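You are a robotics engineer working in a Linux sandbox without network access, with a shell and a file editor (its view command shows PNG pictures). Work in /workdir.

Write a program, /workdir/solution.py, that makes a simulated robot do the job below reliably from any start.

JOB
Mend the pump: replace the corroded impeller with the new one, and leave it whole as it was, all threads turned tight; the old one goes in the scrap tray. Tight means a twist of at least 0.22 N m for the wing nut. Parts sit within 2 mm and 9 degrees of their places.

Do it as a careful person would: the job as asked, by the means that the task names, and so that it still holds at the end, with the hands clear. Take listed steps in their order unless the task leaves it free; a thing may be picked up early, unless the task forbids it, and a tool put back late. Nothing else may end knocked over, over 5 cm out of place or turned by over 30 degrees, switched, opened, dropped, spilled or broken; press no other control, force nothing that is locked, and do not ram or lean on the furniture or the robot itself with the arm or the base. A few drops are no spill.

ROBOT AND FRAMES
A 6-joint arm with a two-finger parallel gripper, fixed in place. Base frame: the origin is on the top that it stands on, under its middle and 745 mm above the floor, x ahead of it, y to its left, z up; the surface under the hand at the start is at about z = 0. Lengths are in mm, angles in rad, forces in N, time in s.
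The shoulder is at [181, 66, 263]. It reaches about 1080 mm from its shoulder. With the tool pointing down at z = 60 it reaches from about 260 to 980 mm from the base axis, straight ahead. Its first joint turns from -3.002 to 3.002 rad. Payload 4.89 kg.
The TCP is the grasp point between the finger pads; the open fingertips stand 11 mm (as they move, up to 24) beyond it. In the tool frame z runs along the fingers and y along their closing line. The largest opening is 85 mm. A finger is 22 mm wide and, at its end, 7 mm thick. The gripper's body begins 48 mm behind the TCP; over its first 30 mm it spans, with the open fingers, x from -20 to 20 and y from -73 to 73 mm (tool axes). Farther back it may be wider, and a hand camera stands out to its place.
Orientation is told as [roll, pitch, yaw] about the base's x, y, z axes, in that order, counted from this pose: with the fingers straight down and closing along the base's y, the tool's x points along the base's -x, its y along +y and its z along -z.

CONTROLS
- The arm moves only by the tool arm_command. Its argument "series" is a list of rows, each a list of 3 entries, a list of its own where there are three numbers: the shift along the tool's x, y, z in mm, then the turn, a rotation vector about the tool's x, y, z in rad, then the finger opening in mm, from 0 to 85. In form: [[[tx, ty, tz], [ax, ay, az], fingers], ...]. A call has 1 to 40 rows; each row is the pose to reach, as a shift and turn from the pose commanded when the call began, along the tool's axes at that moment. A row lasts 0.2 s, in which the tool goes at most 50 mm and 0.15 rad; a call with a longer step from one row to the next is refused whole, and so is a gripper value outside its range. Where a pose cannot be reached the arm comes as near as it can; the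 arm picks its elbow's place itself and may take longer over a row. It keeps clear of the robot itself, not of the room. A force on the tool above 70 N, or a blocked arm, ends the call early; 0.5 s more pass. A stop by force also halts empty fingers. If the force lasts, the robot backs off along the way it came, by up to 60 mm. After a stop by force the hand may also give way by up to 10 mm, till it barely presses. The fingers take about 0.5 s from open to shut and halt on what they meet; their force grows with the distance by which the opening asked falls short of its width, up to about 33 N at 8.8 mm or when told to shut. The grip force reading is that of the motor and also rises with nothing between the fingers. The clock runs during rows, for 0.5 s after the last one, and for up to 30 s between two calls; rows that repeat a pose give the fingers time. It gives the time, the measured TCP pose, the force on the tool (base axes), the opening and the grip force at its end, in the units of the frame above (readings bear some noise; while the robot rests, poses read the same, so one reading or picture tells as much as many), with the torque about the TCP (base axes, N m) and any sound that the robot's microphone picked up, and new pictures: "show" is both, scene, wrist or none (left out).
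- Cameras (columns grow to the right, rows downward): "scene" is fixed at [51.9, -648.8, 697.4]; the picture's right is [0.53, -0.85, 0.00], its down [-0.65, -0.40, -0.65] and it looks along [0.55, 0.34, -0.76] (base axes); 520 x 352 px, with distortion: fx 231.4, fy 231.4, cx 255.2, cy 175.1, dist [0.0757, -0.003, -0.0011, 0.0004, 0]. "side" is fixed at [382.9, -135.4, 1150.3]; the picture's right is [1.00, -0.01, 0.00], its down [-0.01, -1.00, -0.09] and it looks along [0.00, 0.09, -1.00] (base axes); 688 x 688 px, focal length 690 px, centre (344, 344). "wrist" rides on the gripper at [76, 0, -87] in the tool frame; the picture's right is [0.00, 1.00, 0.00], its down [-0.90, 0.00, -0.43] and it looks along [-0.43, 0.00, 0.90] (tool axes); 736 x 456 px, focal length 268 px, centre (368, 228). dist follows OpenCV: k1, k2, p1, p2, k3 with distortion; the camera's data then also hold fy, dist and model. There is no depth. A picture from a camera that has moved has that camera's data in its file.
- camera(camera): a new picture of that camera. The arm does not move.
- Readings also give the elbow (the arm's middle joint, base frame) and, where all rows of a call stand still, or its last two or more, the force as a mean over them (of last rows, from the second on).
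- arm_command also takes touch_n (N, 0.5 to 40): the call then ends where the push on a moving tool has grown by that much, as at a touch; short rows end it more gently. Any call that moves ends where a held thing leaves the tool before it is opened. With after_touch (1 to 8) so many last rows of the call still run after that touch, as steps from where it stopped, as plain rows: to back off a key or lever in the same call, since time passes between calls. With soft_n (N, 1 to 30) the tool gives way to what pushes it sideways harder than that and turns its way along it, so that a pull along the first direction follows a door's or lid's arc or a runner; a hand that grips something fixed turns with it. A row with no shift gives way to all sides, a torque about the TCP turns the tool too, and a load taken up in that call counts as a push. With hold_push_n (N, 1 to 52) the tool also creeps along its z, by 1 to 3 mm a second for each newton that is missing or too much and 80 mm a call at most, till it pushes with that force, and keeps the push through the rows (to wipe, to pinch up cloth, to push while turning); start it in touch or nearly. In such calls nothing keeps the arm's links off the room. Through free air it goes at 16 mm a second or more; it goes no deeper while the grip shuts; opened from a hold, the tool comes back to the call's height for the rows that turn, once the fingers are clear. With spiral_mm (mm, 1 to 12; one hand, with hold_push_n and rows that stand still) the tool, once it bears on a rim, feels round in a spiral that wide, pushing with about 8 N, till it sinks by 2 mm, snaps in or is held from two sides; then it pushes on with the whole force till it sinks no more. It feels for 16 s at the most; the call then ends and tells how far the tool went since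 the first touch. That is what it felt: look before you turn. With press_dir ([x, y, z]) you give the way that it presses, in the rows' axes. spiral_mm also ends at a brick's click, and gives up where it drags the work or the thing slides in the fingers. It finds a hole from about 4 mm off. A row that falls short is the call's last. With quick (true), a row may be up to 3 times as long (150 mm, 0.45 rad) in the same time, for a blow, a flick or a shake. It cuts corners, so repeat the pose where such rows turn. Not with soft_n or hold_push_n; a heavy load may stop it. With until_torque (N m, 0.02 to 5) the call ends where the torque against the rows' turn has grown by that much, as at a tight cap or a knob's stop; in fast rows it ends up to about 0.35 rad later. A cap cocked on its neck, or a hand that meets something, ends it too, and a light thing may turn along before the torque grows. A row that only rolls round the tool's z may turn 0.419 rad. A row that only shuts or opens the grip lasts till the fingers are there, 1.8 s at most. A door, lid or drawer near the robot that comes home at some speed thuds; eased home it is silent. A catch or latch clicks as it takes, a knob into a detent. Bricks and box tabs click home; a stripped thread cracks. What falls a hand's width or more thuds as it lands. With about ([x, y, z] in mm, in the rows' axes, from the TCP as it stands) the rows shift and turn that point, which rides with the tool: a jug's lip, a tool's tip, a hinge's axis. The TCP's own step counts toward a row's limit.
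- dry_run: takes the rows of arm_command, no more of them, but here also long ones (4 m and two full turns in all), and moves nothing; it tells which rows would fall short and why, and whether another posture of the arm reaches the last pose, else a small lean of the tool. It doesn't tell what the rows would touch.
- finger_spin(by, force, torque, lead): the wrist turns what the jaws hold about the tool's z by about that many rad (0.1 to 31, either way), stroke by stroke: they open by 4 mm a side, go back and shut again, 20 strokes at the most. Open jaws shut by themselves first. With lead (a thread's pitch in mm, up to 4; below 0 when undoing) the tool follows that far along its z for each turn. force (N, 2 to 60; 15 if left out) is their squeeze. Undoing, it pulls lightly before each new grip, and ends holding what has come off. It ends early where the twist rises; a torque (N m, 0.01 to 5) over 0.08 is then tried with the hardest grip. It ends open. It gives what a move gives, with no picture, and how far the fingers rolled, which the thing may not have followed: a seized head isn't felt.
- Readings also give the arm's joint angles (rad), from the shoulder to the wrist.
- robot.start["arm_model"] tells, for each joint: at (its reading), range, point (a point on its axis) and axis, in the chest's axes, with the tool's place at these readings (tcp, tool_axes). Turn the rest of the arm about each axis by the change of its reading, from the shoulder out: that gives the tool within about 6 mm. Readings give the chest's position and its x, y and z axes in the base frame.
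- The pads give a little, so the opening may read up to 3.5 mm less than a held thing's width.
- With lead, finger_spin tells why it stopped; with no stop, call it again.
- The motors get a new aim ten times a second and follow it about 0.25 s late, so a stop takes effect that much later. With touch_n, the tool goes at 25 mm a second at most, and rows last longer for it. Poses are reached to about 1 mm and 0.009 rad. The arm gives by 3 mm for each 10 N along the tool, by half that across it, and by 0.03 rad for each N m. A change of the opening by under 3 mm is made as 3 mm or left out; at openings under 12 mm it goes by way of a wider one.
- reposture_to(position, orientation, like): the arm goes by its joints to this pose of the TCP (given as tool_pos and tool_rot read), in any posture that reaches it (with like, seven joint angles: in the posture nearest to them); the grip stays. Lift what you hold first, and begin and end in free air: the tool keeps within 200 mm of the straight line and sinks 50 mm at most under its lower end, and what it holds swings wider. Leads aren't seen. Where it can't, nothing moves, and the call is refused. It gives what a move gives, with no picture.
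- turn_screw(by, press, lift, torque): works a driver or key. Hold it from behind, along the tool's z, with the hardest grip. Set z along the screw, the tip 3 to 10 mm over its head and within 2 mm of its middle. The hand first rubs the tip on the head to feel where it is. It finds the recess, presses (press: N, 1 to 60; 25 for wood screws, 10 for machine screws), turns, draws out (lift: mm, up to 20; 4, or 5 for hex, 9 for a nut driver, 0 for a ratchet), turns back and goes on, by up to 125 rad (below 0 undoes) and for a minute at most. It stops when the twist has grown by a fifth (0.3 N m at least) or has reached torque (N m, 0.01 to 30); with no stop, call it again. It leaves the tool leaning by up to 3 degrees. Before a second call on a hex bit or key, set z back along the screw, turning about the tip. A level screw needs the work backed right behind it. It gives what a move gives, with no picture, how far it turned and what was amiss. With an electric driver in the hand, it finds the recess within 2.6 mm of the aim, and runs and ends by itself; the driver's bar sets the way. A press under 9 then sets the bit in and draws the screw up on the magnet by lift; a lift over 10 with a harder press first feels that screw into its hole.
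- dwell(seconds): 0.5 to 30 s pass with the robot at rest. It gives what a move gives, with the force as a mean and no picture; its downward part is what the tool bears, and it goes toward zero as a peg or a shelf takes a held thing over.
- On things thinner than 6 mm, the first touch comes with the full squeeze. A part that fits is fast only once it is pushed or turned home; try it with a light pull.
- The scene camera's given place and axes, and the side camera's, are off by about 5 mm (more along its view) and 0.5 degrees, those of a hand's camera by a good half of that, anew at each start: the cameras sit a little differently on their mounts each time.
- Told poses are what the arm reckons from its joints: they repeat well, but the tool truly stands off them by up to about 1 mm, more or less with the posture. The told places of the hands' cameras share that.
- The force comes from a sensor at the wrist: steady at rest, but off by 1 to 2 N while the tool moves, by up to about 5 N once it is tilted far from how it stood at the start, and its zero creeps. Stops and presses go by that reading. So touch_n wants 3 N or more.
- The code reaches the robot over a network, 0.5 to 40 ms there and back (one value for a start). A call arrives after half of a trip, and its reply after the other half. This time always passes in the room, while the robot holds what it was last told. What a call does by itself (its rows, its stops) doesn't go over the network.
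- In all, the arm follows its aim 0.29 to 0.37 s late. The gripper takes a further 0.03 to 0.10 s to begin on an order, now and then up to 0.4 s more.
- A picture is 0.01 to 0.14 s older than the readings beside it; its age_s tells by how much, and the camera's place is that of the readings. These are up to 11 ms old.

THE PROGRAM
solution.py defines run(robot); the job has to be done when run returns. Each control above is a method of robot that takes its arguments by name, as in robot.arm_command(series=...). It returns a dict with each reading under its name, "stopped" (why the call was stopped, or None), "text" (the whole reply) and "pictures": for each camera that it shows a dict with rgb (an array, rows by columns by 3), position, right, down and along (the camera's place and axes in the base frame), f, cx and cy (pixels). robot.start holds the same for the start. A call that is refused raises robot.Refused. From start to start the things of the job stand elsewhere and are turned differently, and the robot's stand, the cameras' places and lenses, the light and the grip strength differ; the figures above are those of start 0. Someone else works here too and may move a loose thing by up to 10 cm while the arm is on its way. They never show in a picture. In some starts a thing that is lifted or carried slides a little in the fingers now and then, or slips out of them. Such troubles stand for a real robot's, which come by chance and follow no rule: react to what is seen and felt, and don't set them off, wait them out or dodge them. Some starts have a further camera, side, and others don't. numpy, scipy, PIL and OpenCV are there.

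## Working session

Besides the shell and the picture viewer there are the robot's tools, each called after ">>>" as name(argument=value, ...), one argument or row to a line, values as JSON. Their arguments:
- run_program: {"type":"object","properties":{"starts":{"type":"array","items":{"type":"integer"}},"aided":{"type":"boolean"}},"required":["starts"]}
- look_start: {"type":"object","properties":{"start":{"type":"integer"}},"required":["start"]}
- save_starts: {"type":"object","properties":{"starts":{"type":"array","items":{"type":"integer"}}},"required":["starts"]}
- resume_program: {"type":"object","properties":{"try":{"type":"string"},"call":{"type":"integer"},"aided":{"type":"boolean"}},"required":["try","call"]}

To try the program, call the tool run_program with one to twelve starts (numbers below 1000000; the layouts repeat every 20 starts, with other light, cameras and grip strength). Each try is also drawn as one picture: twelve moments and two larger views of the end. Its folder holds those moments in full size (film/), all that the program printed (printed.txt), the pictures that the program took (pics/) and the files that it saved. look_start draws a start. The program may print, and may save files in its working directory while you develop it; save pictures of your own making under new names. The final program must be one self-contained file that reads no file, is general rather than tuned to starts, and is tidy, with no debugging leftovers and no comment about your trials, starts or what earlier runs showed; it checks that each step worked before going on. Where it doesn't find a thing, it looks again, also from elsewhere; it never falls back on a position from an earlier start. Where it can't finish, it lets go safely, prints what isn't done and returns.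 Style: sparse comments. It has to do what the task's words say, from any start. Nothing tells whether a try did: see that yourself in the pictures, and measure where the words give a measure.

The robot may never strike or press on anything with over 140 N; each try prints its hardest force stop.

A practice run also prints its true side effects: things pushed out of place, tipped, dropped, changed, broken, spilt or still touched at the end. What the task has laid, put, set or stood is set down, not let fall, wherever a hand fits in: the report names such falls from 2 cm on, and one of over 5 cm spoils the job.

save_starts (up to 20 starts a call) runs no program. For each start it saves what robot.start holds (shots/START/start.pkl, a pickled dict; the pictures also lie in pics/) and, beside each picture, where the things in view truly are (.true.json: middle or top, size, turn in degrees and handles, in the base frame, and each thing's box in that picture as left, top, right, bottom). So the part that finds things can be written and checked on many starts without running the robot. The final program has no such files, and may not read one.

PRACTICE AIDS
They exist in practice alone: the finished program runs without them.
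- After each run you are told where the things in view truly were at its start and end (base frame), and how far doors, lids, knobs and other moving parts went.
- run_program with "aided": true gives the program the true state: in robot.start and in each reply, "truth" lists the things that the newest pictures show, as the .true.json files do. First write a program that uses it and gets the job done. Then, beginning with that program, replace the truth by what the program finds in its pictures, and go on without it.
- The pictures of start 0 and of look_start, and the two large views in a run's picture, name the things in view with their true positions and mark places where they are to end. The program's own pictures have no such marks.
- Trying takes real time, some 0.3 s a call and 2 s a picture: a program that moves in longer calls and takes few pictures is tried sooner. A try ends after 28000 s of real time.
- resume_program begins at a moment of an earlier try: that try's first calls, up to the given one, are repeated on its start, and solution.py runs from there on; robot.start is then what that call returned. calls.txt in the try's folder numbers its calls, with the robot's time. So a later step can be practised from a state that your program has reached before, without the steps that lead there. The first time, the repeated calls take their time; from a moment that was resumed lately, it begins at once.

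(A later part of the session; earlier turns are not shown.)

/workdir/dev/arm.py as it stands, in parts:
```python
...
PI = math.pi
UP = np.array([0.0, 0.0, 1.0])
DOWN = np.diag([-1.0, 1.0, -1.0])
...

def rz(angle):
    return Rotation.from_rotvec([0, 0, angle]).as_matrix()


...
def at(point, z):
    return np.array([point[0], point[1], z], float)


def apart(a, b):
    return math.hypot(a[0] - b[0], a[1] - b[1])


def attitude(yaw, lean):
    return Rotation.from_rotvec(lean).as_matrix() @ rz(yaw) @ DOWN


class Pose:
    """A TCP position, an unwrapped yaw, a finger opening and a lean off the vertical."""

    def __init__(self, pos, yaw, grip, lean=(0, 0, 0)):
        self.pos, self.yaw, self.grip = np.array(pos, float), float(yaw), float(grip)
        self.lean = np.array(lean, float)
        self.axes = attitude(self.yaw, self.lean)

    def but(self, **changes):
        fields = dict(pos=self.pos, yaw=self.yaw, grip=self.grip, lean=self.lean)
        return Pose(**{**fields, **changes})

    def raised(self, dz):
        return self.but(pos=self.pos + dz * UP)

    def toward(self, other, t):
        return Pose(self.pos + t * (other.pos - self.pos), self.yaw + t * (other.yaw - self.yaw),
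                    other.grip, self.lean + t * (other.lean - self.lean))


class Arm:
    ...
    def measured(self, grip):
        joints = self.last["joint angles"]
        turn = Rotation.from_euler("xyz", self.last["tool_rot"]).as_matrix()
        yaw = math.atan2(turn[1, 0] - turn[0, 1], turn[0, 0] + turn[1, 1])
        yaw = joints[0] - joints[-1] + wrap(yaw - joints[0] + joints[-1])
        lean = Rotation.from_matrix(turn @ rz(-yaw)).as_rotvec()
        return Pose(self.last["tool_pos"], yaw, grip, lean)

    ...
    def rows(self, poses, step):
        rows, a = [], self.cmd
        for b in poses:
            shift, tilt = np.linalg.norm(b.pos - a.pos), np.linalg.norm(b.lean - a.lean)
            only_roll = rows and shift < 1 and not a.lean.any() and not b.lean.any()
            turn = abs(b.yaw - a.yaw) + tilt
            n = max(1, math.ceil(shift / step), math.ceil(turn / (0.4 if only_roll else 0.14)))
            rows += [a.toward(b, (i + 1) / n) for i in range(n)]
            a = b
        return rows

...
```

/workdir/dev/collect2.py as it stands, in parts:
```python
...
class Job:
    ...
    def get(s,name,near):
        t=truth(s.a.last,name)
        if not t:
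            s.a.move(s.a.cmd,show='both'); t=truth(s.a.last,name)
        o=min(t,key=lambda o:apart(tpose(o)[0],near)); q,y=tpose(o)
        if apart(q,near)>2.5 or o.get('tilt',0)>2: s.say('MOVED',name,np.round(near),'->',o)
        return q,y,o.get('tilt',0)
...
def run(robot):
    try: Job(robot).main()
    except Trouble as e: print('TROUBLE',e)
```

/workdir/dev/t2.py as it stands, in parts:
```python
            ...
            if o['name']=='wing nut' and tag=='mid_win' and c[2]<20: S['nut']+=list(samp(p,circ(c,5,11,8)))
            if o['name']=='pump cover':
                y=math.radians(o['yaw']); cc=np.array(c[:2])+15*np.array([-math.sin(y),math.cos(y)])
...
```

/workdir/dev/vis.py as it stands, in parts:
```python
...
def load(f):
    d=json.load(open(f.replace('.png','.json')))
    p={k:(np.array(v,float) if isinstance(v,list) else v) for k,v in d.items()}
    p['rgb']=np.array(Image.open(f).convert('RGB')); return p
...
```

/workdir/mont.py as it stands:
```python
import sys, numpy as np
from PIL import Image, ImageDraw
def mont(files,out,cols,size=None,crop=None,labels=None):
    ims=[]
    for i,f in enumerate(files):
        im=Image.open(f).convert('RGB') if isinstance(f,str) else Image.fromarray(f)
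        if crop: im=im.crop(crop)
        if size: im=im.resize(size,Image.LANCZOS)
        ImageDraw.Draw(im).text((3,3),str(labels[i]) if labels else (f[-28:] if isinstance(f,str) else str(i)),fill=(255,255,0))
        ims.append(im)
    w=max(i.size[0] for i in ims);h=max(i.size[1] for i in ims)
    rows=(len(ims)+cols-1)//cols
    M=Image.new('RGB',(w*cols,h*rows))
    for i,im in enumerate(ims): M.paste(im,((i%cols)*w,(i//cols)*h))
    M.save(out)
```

View /workdir/v/a.png

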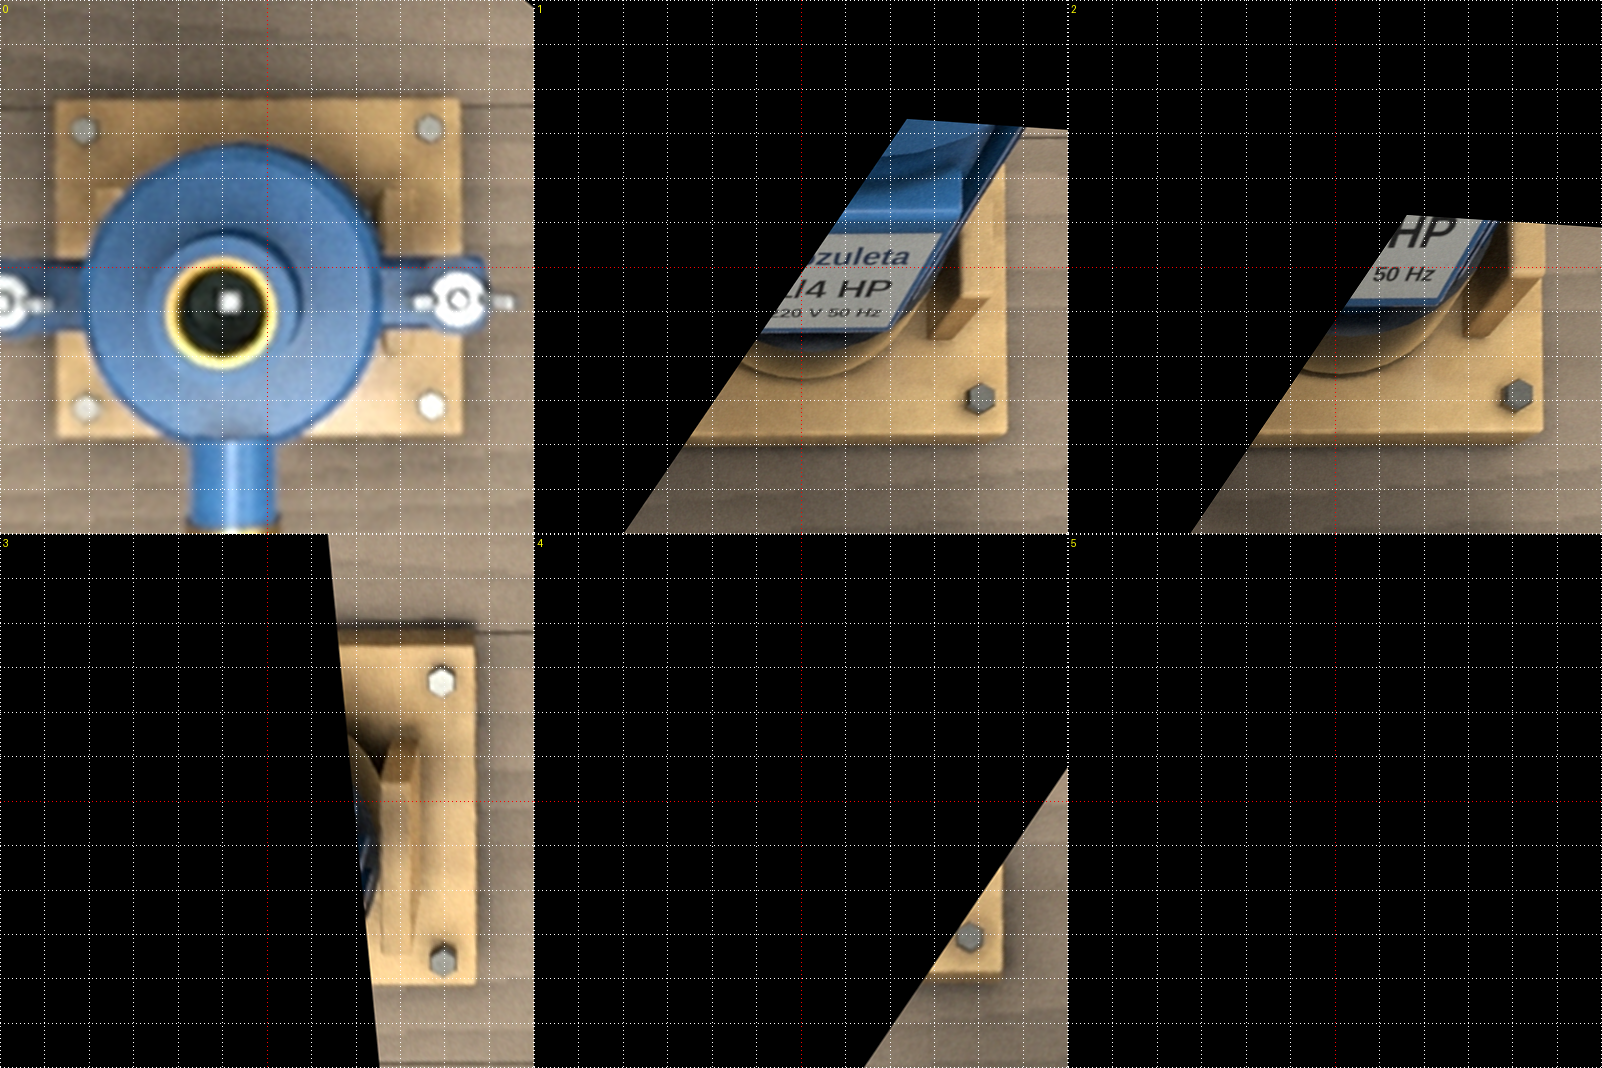

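```bash
cd /workdir && cat > dev/see.py <<'EOF'


class Place:
    """Where a part is: the middle of its foot and its axes."""

    def __init__(self, pos, axes):
        self.pos, self.axes = np.array(pos, float), axes

    @property
    def yaw(self):
        return math.atan2(self.axes[1, 0] - self.axes[0, 1], self.axes[0, 0] + self.axes[1, 1])

    @property
    def tilt(self):
        return math.acos(min(1.0, self.axes[2, 2]))

    def __call__(self, points):
        return self.pos + np.asarray(points, float) @ self.axes.T

    def local(self, points):
        return (np.asarray(points, float) - self.pos) @ self.axes

    def nudged(self, change, pivot=0.0):
        axes = turn(change[3:]) @ self.axes
        return Place(self.pos + change[:3] + pivot * (self.axes[:, 2] - axes[:, 2]), axes)


def circle(radius, z, n=36, centre=(0, 0), span=(0, 2 * PI)):
    t = span[0] + (np.arange(n) + 0.5) * (span[1] - span[0]) / n
    return np.stack([centre[0] + radius * np.cos(t), centre[1] + radius * np.sin(t), np.full(n, float(z))], 1)


def ramp(x, zero, one):
    return np.clip((x - zero) / (one - zero), 0, 1)


def chroma(rgb):
    logs = np.log(cv2.GaussianBlur(rgb.astype(np.float32), (0, 0), 0.6) + 8)
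    return logs[..., 0] - logs[..., 1], logs[..., 2] - logs[..., 1]


def wood_tint(pictures):
    """The commonest mildly warm colour, which is the table's."""
    a, b = (np.concatenate([c.ravel() for c in cs]) for cs in zip(*(chroma(p["rgb"]) for p in pictures)))
    warm = (a - b > 0.17) & (a - b < 0.52) & (np.abs(a + b) < 0.2)
    if warm.sum() < 500:
        return 0.15, -0.15
    counts, ea, eb = np.histogram2d(a[warm], b[warm], 40, [[-0.05, 0.35], [-0.35, 0.05]])
    i, j = np.unravel_index(ndimage.gaussian_filter(counts, 1.5).argmax(), counts.shape)
    return ea[i] + 0.005, eb[j] + 0.005


class View:
    """A picture with its camera, and maps of its materials."""

    def __init__(self, picture, tint, mount=np.zeros(6), hand=None):
        self.picture, self.mount = picture, mount
        self.told = Rotation.from_matrix([picture[k] for k in ("right", "down", "along")]).as_matrix()
        rgb = picture["rgb"].astype(np.float32)
        a, b = chroma(rgb)
        a, b = a - np.float32(tint[0]), b - np.float32(tint[1])
        self.light = rgb[..., 1]
        self.warmth = rgb[..., 0] * math.exp(-tint[0]) - rgb[..., 2] * math.exp(-tint[1])
        self.clear = np.ones(a.shape, np.float32)
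        if hand is not None:
            for corners in hand_corners(hand.grip)[:FINGER_BOXES]:
                hull = cv2.convexHull(self.project(hand.pos + corners @ hand.axes.T).astype(np.float32))
                cv2.fillConvexPoly(self.clear, np.round(hull).astype(np.int32), 0)
            self.clear = cv2.erode(self.clear, np.ones((9, 9), np.uint8))
        self.wood = ramp(np.hypot(a, b), 0.13, 0.07) * self.clear
        self.tan = ramp(np.hypot(a - 0.07, b + 0.21), 0.14, 0.08) * self.clear
        self.blue = ramp(b - a, 0.45, 0.7) * ramp(b, 0.15, 0.25) * self.clear
        self.brass = ramp(-b, 0.27, 0.4) * ramp(a, 0.36, 0.26) * self.clear
        self.red = ramp(a, 0.3, 0.45) * ramp(b, -0.2, -0.08) * self.clear
        self.green = ramp(-a, 0.17, 0.25) * ramp(-a - b, 0.1, 0.18) * ramp(b, -0.2, -0.1) * self.clear
        self.grey = (ramp(b - a, 0, 0.28) * ramp(b - a, 0.6, 0.4) * ramp(np.abs(a + b), 0.25, 0.15) * self.clear)

    def camera(self, mount=None):
        mount = self.mount if mount is None else mount
        return self.picture["position"] + mount[:3] @ self.told, turn(mount[3:]) @ self.told

    @property
    def origin(self):
        return self.camera()[0]

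    def project(self, points, mount=None):
        origin, axes = self.camera(mount)
        p = self.picture
        q = (np.asarray(points, float) - origin) @ axes.T
        depth = np.maximum(q[..., 2], 1e-3)
        x, y = np.clip(q[..., 0] / depth, -30, 30), np.clip(q[..., 1] / depth, -30, 30)
        if p.get("dist") is not None:
            k1, k2, p1, p2, k3 = p["dist"]
            r2 = np.minimum(x * x + y * y, 3)
            radial = 1 + r2 * (k1 + r2 * (k2 + r2 * k3))
            x, y = (x * radial + 2 * p1 * x * y + p2 * (r2 + 2 * x * x),
                    y * radial + p1 * (r2 + 2 * y * y) + 2 * p2 * x * y)
        return np.stack([p["cx"] + p["f"] * x - 0.5, p["cy"] + (p.get("fy") or p["f"]) * y - 0.5], -1)

    def ray(self, uv):
        p = self.picture
        ray = np.array([(uv[0] + 0.5 - p["cx"]) / p["f"], (uv[1] + 0.5 - p["cy"]) / p["f"], 1]) @ self.camera()[1]
        return ray / np.linalg.norm(ray)

    def onto(self, point, z):
        """The point at height z that lies on the same line of sight."""
        origin = self.origin
        return origin + (point - origin) * (z - origin[2]) / (point[2] - origin[2])

    def read(self, image, points):
        return sample(image, self.project(points))


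def sample(image, uv):
    values = ndimage.map_coordinates(image, [uv[..., 1].ravel(), uv[..., 0].ravel()], order=1)
    return values.reshape(uv.shape[:-1])


def lattice(centre, half, cell):
    t = np.arange(-round(half / cell), round(half / cell) + 1) * cell
    x, y = np.meshgrid(t, t, indexing="ij")
    return np.stack([x, y, 0 * x], -1) + centre


def disc(radius, cell, inner=-1.0):
    r = np.linalg.norm(lattice(np.zeros(3), radius, cell), axis=-1)
    kernel = ((r <= radius) & (r > inner)).astype(np.float32)
    return kernel / kernel.sum()


def spread(image, kernel):
    return cv2.filter2D(image.astype(np.float32), -1, kernel, borderType=cv2.BORDER_CONSTANT)


def peaks(score, points, least, gap, most=6):
    score, found = score.copy(), []
    while len(found) < most and score.max() > least:
        i = np.unravel_index(score.argmax(), score.shape)
        found.append((float(score[i]), points[i]))
        score[np.linalg.norm(points - points[i], axis=-1) < gap] = -1
    return found


def find_pump(views):
    """Likely places of the pump's axis: a blue column on a tan board with bare table round it."""
    points = lattice(np.zeros(3), 900, 10)
    column = np.vstack([circle(25, z, 4) for z in (70, 105, 140, 170)])
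    total = np.zeros(points.shape[:2])
    for view in views:
        def share(image, shape, where):
            return view.read(image, where[..., None, :] + shape).mean(-1)
        blue = view.read(cv2.blur(view.blue, (5, 5)), points + 140 * UP) > 0.3
        near = points[blue]
        total[blue] += (share(view.blue, column, near) ** 2 * (0.05 + share(view.tan, circle(68, 16, 24), near))
                        * (0.05 + share(view.wood, circle(150, 0, 24), near)))
    return [point for _, point in peaks(total, points, 0.01, 120, 3)]


def find_ring(view, centre, half):
    """The cover's brass ring at the height of centre: (score, place of its middle)."""
    points = lattice(centre, half, 1.0)
    band = spread(view.read(np.maximum(view.warmth, 0) / (view.light + 20), points).clip(0, 0.4) / 0.4,
                  disc(15, 1, 12))
    rim = spread(view.read(view.blue, points), disc(20, 1, 17))
    core = spread(view.read(view.brass + view.tan, points), disc(9, 1))
    return (peaks(band * rim * (1 - core), points, 0, 50, 1) or [(0, centre)])[0]


class Outline:
    """Edges of a part. Seen from above, the named picture is higher to the left of each edge."""

    def __init__(self, *runs):
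        self.points = np.vstack([(run[1:] + run[:-1]) / 2 for _, run in runs])
        self.ahead = np.vstack([run[1:] for _, run in runs])
        self.images = np.concatenate([[name] * (len(run) - 1) for name, run in runs])

    def snap(self, view, project, reach):
        uv = project(self.points)
        along = project(self.ahead) - uv
        normal = np.stack([-along[:, 1], along[:, 0]], 1) / np.linalg.norm(along, axis=1)[:, None]
        steps = np.arange(-reach - 2, reach + 2.1, 0.5)
        lines = uv[:, None] + normal[:, None] * steps[:, None]
        values = np.where((self.images == "light")[:, None], sample(view.light, lines), sample(view.warmth, lines))
        drop = -ndimage.gaussian_filter1d(values, 1.5, axis=1, order=1, mode="nearest")
        best = 4 + (drop * np.exp(-0.5 * (steps / (1.3 * reach)) ** 2))[:, 4:-4].argmax(1)
        before, top, after = (drop[np.arange(len(uv)), best + k] for k in (-1, 0, 1))
        bend = np.maximum(2 * top - before - after, 1e-6)
        offset = steps[best] + 0.25 * np.clip((after - before) / bend, -1, 1)
        good = (top > 1.2) & (top >= np.maximum(before, after)) & (sample(view.clear, lines).min(1) > 0.5)
        return uv + normal * offset[:, None], normal, good


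def fit_outline(views, outline, project, freedom, reaches=(6, 3, 2)):
    """Parameters that lay the outline on its edges, and the share of its points that then lie on one."""
    freedom = np.array(freedom, float)
    x = np.zeros(len(freedom))
    for reach in reaches:
        snaps = [outline.snap(view, lambda p: project(x * freedom, view, p), reach) for view in views]

        def misses(y):
            return np.concatenate([((project(y * freedom, view, outline.points) - uv) * normal).sum(1)[good]
                                   for view, (uv, normal, good) in zip(views, snaps)])
        x = optimize.least_squares(lambda y: np.r_[np.arcsinh(misses(y) / 0.3), y], x, x_scale=1.0).x
    return x * freedom, float((np.abs(misses(x)) < 0.8).sum() / (len(views) * len(outline.points)))


def fit_place(views, outline, guess, freedom, pivot=0.0, reaches=(6, 3, 2)):
    change, share = fit_outline(views, outline, lambda x, view, p: view.project(guess.nudged(x, pivot)(p)),
                                freedom, reaches)
    return guess.nudged(change, pivot), share


def calibrate(views, centre):
    """The hand camera's error of mounting and the pump's axis, from the ring seen from many sides."""
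    def project(x, view, points):
        return view.project(centre + [x[6], x[7], 0] + points * (1 + x[8]), x[:6])
    ring = Outline(("warmth", circle(15, 0, 49, span=(0, 2 * PI * 49 / 48))))
    x, share = fit_outline(views, ring, project, [4, 4, 4, 0.006, 0.006, 0.006, 10, 10, 0.02], (12, 8, 4, 2))
    return x[:6], centre + [x[6], x[7], 0], share
EOF
python3 - <<'EOF'
s=open('/workdir/dev/arm.py').read()
s=s.replace('''def rz(angle):
    return Rotation.from_rotvec([0, 0, angle]).as_matrix()
''','''def turn(vector):
    return cv2.Rodrigues(np.array(vector, float))[0]


def rz(angle):
    return turn([0, 0, angle])
''')
s=s.replace("return Rotation.from_rotvec(lean).as_matrix() @ rz(yaw) @ DOWN","return turn(lean) @ rz(yaw) @ DOWN")
s=s.replace('''        turn = Rotation.from_euler("xyz", self.last["tool_rot"]).as_matrix()
        yaw = math.atan2(turn[1, 0] - turn[0, 1], turn[0, 0] + turn[1, 1])''','''        axes = Rotation.from_euler("xyz", self.last["tool_rot"]).as_matrix()
        yaw = math.atan2(axes[1, 0] - axes[0, 1], axes[0, 0] + axes[1, 1])''').replace("Rotation.from_matrix(turn @ rz(-yaw))","Rotation.from_matrix(axes @ rz(-yaw))")
s=s.replace('''            turn = abs(b.yaw - a.yaw) + tilt
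            n = max(1, math.ceil(shift / step), math.ceil(turn / (0.4 if only_roll else 0.14)))''','''            angle = abs(b.yaw - a.yaw) + tilt
            n = max(1, math.ceil(shift / step), math.ceil(angle / (0.4 if only_roll else 0.14)))''')
s=s.replace('''class Pose:''','''def fingertip(opening):
    """How far the fingertips stand beyond the TCP."""
    return 24 - 57.15 * (0.995 - math.sqrt(1 - (opening / 114.3 - 0.105) ** 2))


FINGER_BOXES = 9


def hand_boxes(opening):
    """The hand as boxes in the tool frame: first what its camera sees, then the rest."""
    w, tip = opening / 2, fingertip(opening)
    finger = [((-11, w, tip - 20), (11, w + 8, tip)), ((-11, w, tip - 40), (11, w + 13, tip - 20)),
              ((-20, w, tip - 62), (20, w + 32, tip - 33)), ((-20, 0, -90), (20, 62 + w / 4, tip - 50))]
    other = [((lo[0], -hi[1], lo[2]), (hi[0], -lo[1], hi[2])) for lo, hi in finger]
    return np.array(finger + other + [((-36, -36, -80), (36, 36, -62)), ((-38, -38, -150), (38, 38, -80)),
                                      ((38, -24, -118), (100, 24, -74)), ((-46, -46, -300), (46, 46, -150))])


def hand_corners(opening):
    pick = np.indices((2, 2, 2)).reshape(3, -1).T
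    return [np.where(pick, hi, lo) for lo, hi in hand_boxes(opening)]


class Pose:''')
open('/workdir/dev/arm.py','w').write(s)
EOF
cat > dev/off.py <<'EOF'
import sys,json,glob,time,os,pickle
sys.path.insert(0,'/workdir')
from PIL import Image
from mont import mont
for part in ('arm','see','parts','plan'):
    if os.path.exists('/workdir/dev/%s.py'%part): exec(open('/workdir/dev/%s.py'%part).read())
np.set_printoptions(precision=2,suppress=True,linewidth=200)
def pic(f):
    d=json.load(open(f.replace('.png','.json')))
    p={k:(np.array(v,float) if isinstance(v,list) else v) for k,v in d.items()}
    p['rgb']=np.array(Image.open(f).convert('RGB')); return p
def handof(p):
    A=Rotation.from_euler('xyz',p['tool_rot']).as_matrix(); y=math.atan2(A[1,0]-A[0,1],A[0,0]+A[1,1])
    return Pose(p['tool_pos'],y,p['width'],Rotation.from_matrix(A@rz(-y)).as_rotvec())
def files(R,*tags): return sorted(f for t in tags for f in glob.glob(R+'/d???_'+t+'.png'))
def things(p,name): return [o for o in json.loads(p['truth']) if o['name']==name]
def tplace(o):
    y=math.radians(o['yaw']); q=np.array(o.get('centre',o.get('top')),float)
    if o['name']=='pump cover': q=q+rz(y)@[0,15,0]
    if 'centre' in o: q[2]-=o['size'][2]/2
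    return Place(q,rz(y))
RUNS=sorted(glob.glob('/workdir/runs/01[567]_*'))
def mkview(f,cal):
    p=pic(f); return View(p,cal['tint'],cal['mount'],handof(p))
def loadcal(R): return pickle.load(open(R+'/cal.pkl','rb'))
def overlay(v,pts,scale=3,half=70,col=(255,0,255),img=None):
    uv=v.project(pts); c=np.round((uv.max(0)+uv.min(0))/2).astype(int)
    M=np.float32([[scale,0,-(c[0]-half)*scale],[0,scale,-(c[1]-half)*scale]])
    src=v.picture['rgb'] if img is None else np.repeat((img.clip(0,1)*255).astype(np.uint8)[...,None],3,2)
    im=cv2.warpAffine(src,M,(2*half*scale,)*2,flags=cv2.INTER_CUBIC)
    for q in uv: cv2.circle(im,tuple(np.round((q-c+half)*scale*16).astype(int)),12,col,-1,cv2.LINE_AA,4)
    return im
EOF
cat > dev/t5.py <<'EOF'
exec(open('/workdir/dev/off.py').read())
for s in range(20):
    st=pickle.load(open(f'shots/{s}/start.pkl','rb'))
    T=[o for f in glob.glob(f'shots/{s}/pics/*.true.json') for o in json.load(open(f))['things'] if o['name']=='pump cover'][0]
    c=tplace(T).pos; out=[]
    V={k:View(p,wood_tint([p]),hand=Pose(st['tool_pos'],0,85) if k=='wrist' else None) for k,p in st['pictures'].items()}
    for ks in (['scene'],['side'],['wrist'],['scene','wrist'],list(V)):
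        t=time.time(); r=find_pump([V[k] for k in ks]); out.append([round(apart(q,c)) for q in r])
    print(s,out,round(time.time()-t,2))
for R in RUNS:
    P=[pic(f) for f in files(R,'over','cal')]; tint=wood_tint(P[:3])
    V=[View(p,tint,hand=handof(p)) for p in P]
    c=tplace(things(P[0],'pump cover')[0]).pos
    t=time.time()
    sc,q=find_ring(V[0],at(c+[20,-30,0],202),90)
    m,cc,sh=calibrate(V,q)
    print(R[14:],'ring %.2f'%sc,q-at(c,202),'mount',m[:3],m[3:]*1000,'c',cc-at(c,202),'share %.2f'%sh,round(time.time()-t,1),np.round(tint,2))
    pickle.dump(dict(tint=tint,mount=m,c=cc),open(R+'/cal.pkl','wb'))
EOF
python3 dev/t5.py
```

```text
0 [[], [29, 300, 120], [12, 259], [12, 259], [17, 300, 120]] 0.1
1 [[12, 507], [25, 285, 279], [], [12, 507], [25, 285, 279]] 0.03
2 [[17, 445, 308], [5, 338, 345], [25, 436, 304], [17, 445, 304], [17, 338, 445]] 0.02
3 [[18, 328], [16, 340, 451], [338], [18, 328], [18, 330, 451]] 0.02
4 [[10], [195], [], [10], [10, 195]] 0.04
5 [[9, 228, 294], [18, 406, 276], [14, 262, 337], [16, 262, 337], [16, 262, 406]] 0.03
6 [[32, 303, 452], [25, 274, 451], [19, 234], [19, 234, 452], [25, 234, 373]] 0.04
7 [[26, 392, 421], [19, 213], [5], [13, 392, 421], [10, 392, 421]] 0.04
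8 [[11, 283], [11, 272, 437], [], [11, 283], [11, 283, 362]] 0.03
9 [[21, 307, 278], [25, 116], [17], [21, 307, 278], [21, 307, 104]] 0.03
10 [[16, 258], [18, 277, 354], [18, 386], [18, 386, 258], [18, 277, 354]] 0.03
11 [[6], [9, 275, 469], [9], [9], [9, 275, 469]] 0.04
12 [[19, 791, 855], [], [], [19, 791, 855], [19, 791, 855]] 0.05
13 [[13], [], [20], [2], [2]] 0.1
14 [[12, 261, 399], [25, 157, 268], [9, 249], [11, 249, 399], [13, 157, 268]] 0.03
15 [[13], [22, 290, 330], [20], [20], [20, 290, 330]] 0.03
16 [[13, 480], [13, 355, 263], [], [13, 480], [8, 355, 480]] 0.03
17 [[27, 376], [23, 299, 558], [32, 345, 237], [12, 345, 330], [18, 345, 302]] 0.04
18 [[17, 454, 268], [17, 171, 426], [16, 280], [16, 454, 270], [17, 454, 270]] 0.03
19 [[20, 408], [25, 374, 238], [45, 303], [20, 408, 108], [16, 374, 108]] 0.05
015_start1 ring 0.50 [-3.  2.  0.] mount [1.13 1.76 4.96] [-0.99  0.1  -1.58] c [-0.23 -0.07  0.  ] share 0.88 0.3 [ 0.12 -0.16]
016_start10 ring 0.45 [0. 1. 0.] mount [-0.11  1.06 -3.83] [-1.11  0.62  4.62] c [-1.04  1.03  0.  ] share 0.89 0.2 [ 0.13 -0.14]
016_start15 ring 0.43 [-2.  2.  0.] mount [-0.29  1.16 -2.74] [ 6.35 -5.16 -0.85] c [-0.74 -0.26  0.  ] share 0.80 0.4 [ 0.2 -0.2]
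016_start16 ring 0.48 [-1.  3.  0.] mount [0.82 2.97 0.48] [-1.13 -2.7   5.93] c [-0.63  0.11  0.  ] share 0.85 0.4 [ 0.13 -0.16]
016_start3 ring 0.48 [ 1. -1.  0.] mount [ 0.54 -0.03 -3.78] [-0.34  4.21  0.03] c [-0.31 -0.59  0.  ] share 0.91 0.2 [ 0.13 -0.14]
016_start5 ring 0.41 [ 2. -2.  0.] mount [-0.8  -0.56 -8.18] [-1.67  5.01  0.16] c [-0.65 -0.67  0.  ] share 0.83 0.2 [ 0.11 -0.18]
016_start8 ring 0.41 [-0. -0.  0.] mount [-1.14 -0.65 -0.65] [-0.67 -1.27  8.27] c [-0.36 -0.09  0.  ] share 0.78 0.3 [ 0.12 -0.12]
017_start10 ring 0.45 [0. 1. 0.] mount [-0.14  1.12 -3.44] [-1.96  0.57  4.51] c [-1.09  0.96  0.  ] share 0.85 0.2 [ 0.13 -0.14]
017_start11 ring 0.51 [-1. -6.  0.] mount [ 3.55 -3.51 -1.55] [ 0.8   1.78 -4.78] c [ 0.23 -0.49  0.  ] share 0.88 0.4 [ 0.14 -0.16]
017_start13 ring 0.54 [ 0. -1.  0.] mount [-0.51 -0.42  0.35] [2.05 0.18 2.64] c [-1.09 -1.03  0.  ] share 0.88 0.2 [ 0.15 -0.12]
017_start14 ring 0.44 [-4. -1.  0.] mount [ 2.71 -0.27  2.53] [-1.34 -3.81  4.8 ] c [-0.41  0.47  0.  ] share 0.76 0.4 [ 0.15 -0.22]
017_start17 ring 0.40 [1. 4. 0.] mount [-2.58  1.65 -5.91] [ 5.58  3.85 -3.22] c [-0.95 -0.5   0.  ] share 0.73 0.5 [ 0.14 -0.16]
017_start18 ring 0.39 [3. 1. 0.] mount [-1.93 -1.04  2.81] [-1.08  1.31  4.83] c [1.02 0.51 0.  ] share 0.83 0.3 [ 0.18 -0.2 ]
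017_start2 ring 0.43 [-1. -3.  0.] mount [ 1.41 -1.33  2.42] [-5.45 -0.72 -4.6 ] c [0.5  0.04 0.  ] share 0.82 0.4 [ 0.11 -0.16]
017_start4 ring 0.51 [1. 0. 0.] mount [-0.95  1.88 -1.9 ] [-7.19  0.47 -3.44] c [0.33 0.09 0.  ] share 0.84 0.2 [ 0.09 -0.1 ]
017_start5 ring 0.42 [ 2. -2.  0.] mount [-0.67 -0.73 -7.88] [-0.89  5.4   0.23] c [-0.68 -0.59  0.  ] share 0.85 0.3 [ 0.11 -0.18]
017_start6 ring 0.51 [ 2. -1.  0.] mount [-1.72 -0.33 -1.61] [-5.17 -1.88 -7.3 ] c [-0.01  0.06  0.  ] share 0.87 0.2 [ 0.12 -0.15]
017_start7 ring 0.47 [ 4. -1.  0.] mount [-2.99 -2.47  2.5 ] [-4.04 -0.29 -4.33] c [0.76 0.16 0.  ] share 0.88 0.3 [ 0.14 -0.16]
017_start9 ring 0.54 [ 0. -1.  0.] mount [-0.52 -0.29 -0.21] [-0.07 -5.71  3.82] c [ 0.49 -0.27  0.  ] share 0.85 0.3 [ 0.15 -0.18]
```

```bash
cd /workdir && ls && cat dev/arm.py
```

```text
dev
mont.py
pics
runs
shots
solution.py
start0
v
import math

import cv2
import numpy as np
from scipy import ndimage, optimize
from scipy.spatial.transform import Rotation

PI = math.pi
UP = np.array([0.0, 0.0, 1.0])
DOWN = np.diag([-1.0, 1.0, -1.0])


class Trouble(Exception):
    pass


def turn(vector):
    return cv2.Rodrigues(np.array(vector, float))[0]


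def rz(angle):
    return turn([0, 0, angle])


def heading(angle):
    return np.array([math.cos(angle), math.sin(angle), 0.0])


def bearing(v):
    return math.atan2(v[1], v[0])


def wrap(angle, period=2 * PI):
    return (angle + period / 2) % period - period / 2


def at(point, z):
    return np.array([point[0], point[1], z], float)


def apart(a, b):
    return math.hypot(a[0] - b[0], a[1] - b[1])


def attitude(yaw, lean):
    return turn(lean) @ rz(yaw) @ DOWN


def fingertip(opening):
    """How far the fingertips stand beyond the TCP."""
    return 24 - 57.15 * (0.995 - math.sqrt(1 - (opening / 114.3 - 0.105) ** 2))


FINGER_BOXES = 9


def hand_boxes(opening):
    """The hand as boxes in the tool frame: first what its camera sees, then the rest."""
    w, tip = opening / 2, fingertip(opening)
    finger = [((-11, w, tip - 20), (11, w + 8, tip)), ((-11, w, tip - 40), (11, w + 13, tip - 20)),
              ((-20, w, tip - 62), (20, w + 32, tip - 33)), ((-20, 0, -90), (20, 62 + w / 4, tip - 50))]
    other = [((lo[0], -hi[1], lo[2]), (hi[0], -lo[1], hi[2])) for lo, hi in finger]
    return np.array(finger + other + [((-36, -36, -80), (36, 36, -62)), ((-38, -38, -150), (38, 38, -80)),
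                                      ((38, -24, -118), (100, 24, -74)), ((-46, -46, -300), (46, 46, -150))])


def hand_corners(opening):
    pick = np.indices((2, 2, 2)).reshape(3, -1).T
    return [np.where(pick, hi, lo) for lo, hi in hand_boxes(opening)]


class Pose:
    """A TCP position, an unwrapped yaw, a finger opening and a lean off the vertical."""

    def __init__(self, pos, yaw, grip, lean=(0, 0, 0)):
        self.pos, self.yaw, self.grip = np.array(pos, float), float(yaw), float(grip)
        self.lean = np.array(lean, float)
        self.axes = attitude(self.yaw, self.lean)

    def but(self, **changes):
        fields = dict(pos=self.pos, yaw=self.yaw, grip=self.grip, lean=self.lean)
        return Pose(**{**fields, **changes})

    def raised(self, dz):
        return self.but(pos=self.pos + dz * UP)

    def toward(self, other, t):
        return Pose(self.pos + t * (other.pos - self.pos), self.yaw + t * (other.yaw - self.yaw),
                    other.grip, self.lean + t * (other.lean - self.lean))


class Arm:
    """Moves in absolute poses and keeps track of the pose that was last commanded."""

    ROLL = 2.93

    def __init__(self, robot):
        self.robot, self.last = robot, robot.start
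        model = robot.start["arm_model"]
        self.pivot = np.array(model["point"][0]) + robot.start["chest position"]
        reach = np.array(model["tcp"]) - model["point"][0]
        self.offset = float(reach @ heading(model["at"][0] + PI / 2))
        self.cmd = self.measured(85)
        self.halted = False

    def measured(self, grip):
        joints = self.last["joint angles"]
        axes = Rotation.from_euler("xyz", self.last["tool_rot"]).as_matrix()
        yaw = math.atan2(axes[1, 0] - axes[0, 1], axes[0, 0] + axes[1, 1])
        yaw = joints[0] - joints[-1] + wrap(yaw - joints[0] + joints[-1])
        lean = Rotation.from_matrix(axes @ rz(-yaw)).as_rotvec()
        return Pose(self.last["tool_pos"], yaw, grip, lean)

    @property
    def now(self):
        return self.measured(self.cmd.grip)

    @property
    def width(self):
        return self.last["width"]

    @property
    def force(self):
        return np.array(self.last.get("mean force", self.last["ft_force"]))

    def neutral(self, pos):
        """The yaw at which the last joint stands in the middle of its range."""
        r = max(apart(pos, self.pivot), 1.01 * abs(self.offset))
        return bearing(pos - self.pivot) - math.asin(self.offset / r)

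    def yaws(self, pos, yaw, period):
        """All equivalents of a yaw that the wrist allows at pos."""
        middle = self.neutral(pos)
        first = middle + wrap(yaw - middle, period)
        return [y for y in first + period * np.arange(-12, 13) if abs(y - middle) < self.ROLL]

    def series(self, poses):
        here = self.cmd
        return [[(here.axes.T @ (p.pos - here.pos)).tolist(),
                 Rotation.from_matrix(here.axes.T @ p.axes).as_rotvec().tolist(), p.grip] for p in poses]

    def rows(self, poses, step):
        rows, a = [], self.cmd
        for b in poses:
            shift, tilt = np.linalg.norm(b.pos - a.pos), np.linalg.norm(b.lean - a.lean)
            only_roll = rows and shift < 1 and not a.lean.any() and not b.lean.any()
            angle = abs(b.yaw - a.yaw) + tilt
            n = max(1, math.ceil(shift / step), math.ceil(angle / (0.4 if only_roll else 0.14)))
            rows += [a.toward(b, (i + 1) / n) for i in range(n)]
            a = b
        return rows

    def reaches(self, *poses):
        ways, a = [], self.cmd
        for b in poses:
            n = max(1, math.ceil(abs(b.yaw - a.yaw) / 1.5))
            ways += [a.toward(b, (i + 1) / n) for i in range(n)]
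            a = b
        try:
            return "would fall short" not in self.robot.dry_run(series=self.series(ways))
        except self.robot.Refused:
            return False

    def move(self, *poses, step=40, show=None, **options):
        """Runs through the poses; False if a touch, a force or the arm's reach ended it early."""
        rows = self.rows(poses, step)
        while rows:
            part, rows = rows[:40], rows[40:]
            extra = {"show": show} if show and not rows else {}
            self.last = self.robot.arm_command(series=self.series(part), **extra, **options)
            self.short = any(key.startswith("out of reach") for key in self.last)
            self.halted = bool(self.last["stopped"]) or self.short
            self.cmd = part[-1]
            if self.halted or "hold_push_n" in options:
                self.cmd = self.now
            if self.halted:
                return False
        return True

    def route(self, goal):
        """A clear way to the goal: straight if it can be, else swinging round the first joint."""
        here = self.cmd
        if self.reaches(goal):
            return [goal]
        r0, r1 = apart(here.pos, self.pivot), apart(goal.pos, self.pivot)
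        a0, a1 = bearing(here.pos - self.pivot), bearing(goal.pos - self.pivot)
        for r in (r0, r1, max(r0, r1) + 80):
            way = [here.toward(goal, t).but(pos=at(self.pivot + r * heading(a0 + t * (a1 - a0)),
                                                   max(here.pos[2], goal.pos[2])))
                   for t in np.linspace(0, 1, 6)] + [goal]
            if self.reaches(*way):
                return way
        return None

    def travel(self, goal, show=None):
        self.trim()
        way = self.route(goal)
        return way is not None and self.move(*way, show=show)

    def trim(self):
        """In free air: takes the measured pose for the commanded one where the two have parted."""
        now = self.now
        if np.linalg.norm(now.pos - self.cmd.pos) > 0.8 or np.abs(now.axes - self.cmd.axes).max() > 0.01:
            self.cmd = now

    def settle(self, pose, **options):
        self.move(pose, **options)
        for _ in range(2):
            now = self.now
            if self.halted or apart(now.pos, pose.pos) < 0.35 and abs(now.yaw - pose.yaw) < 0.005:
                break
            self.cmd = now
            self.move(pose, **options)
        return not self.halted

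    def grip(self, opening, show=None):
        pose = self.cmd.but(grip=opening)
        self.move(pose, pose, pose, show=show)
        return self.width
```

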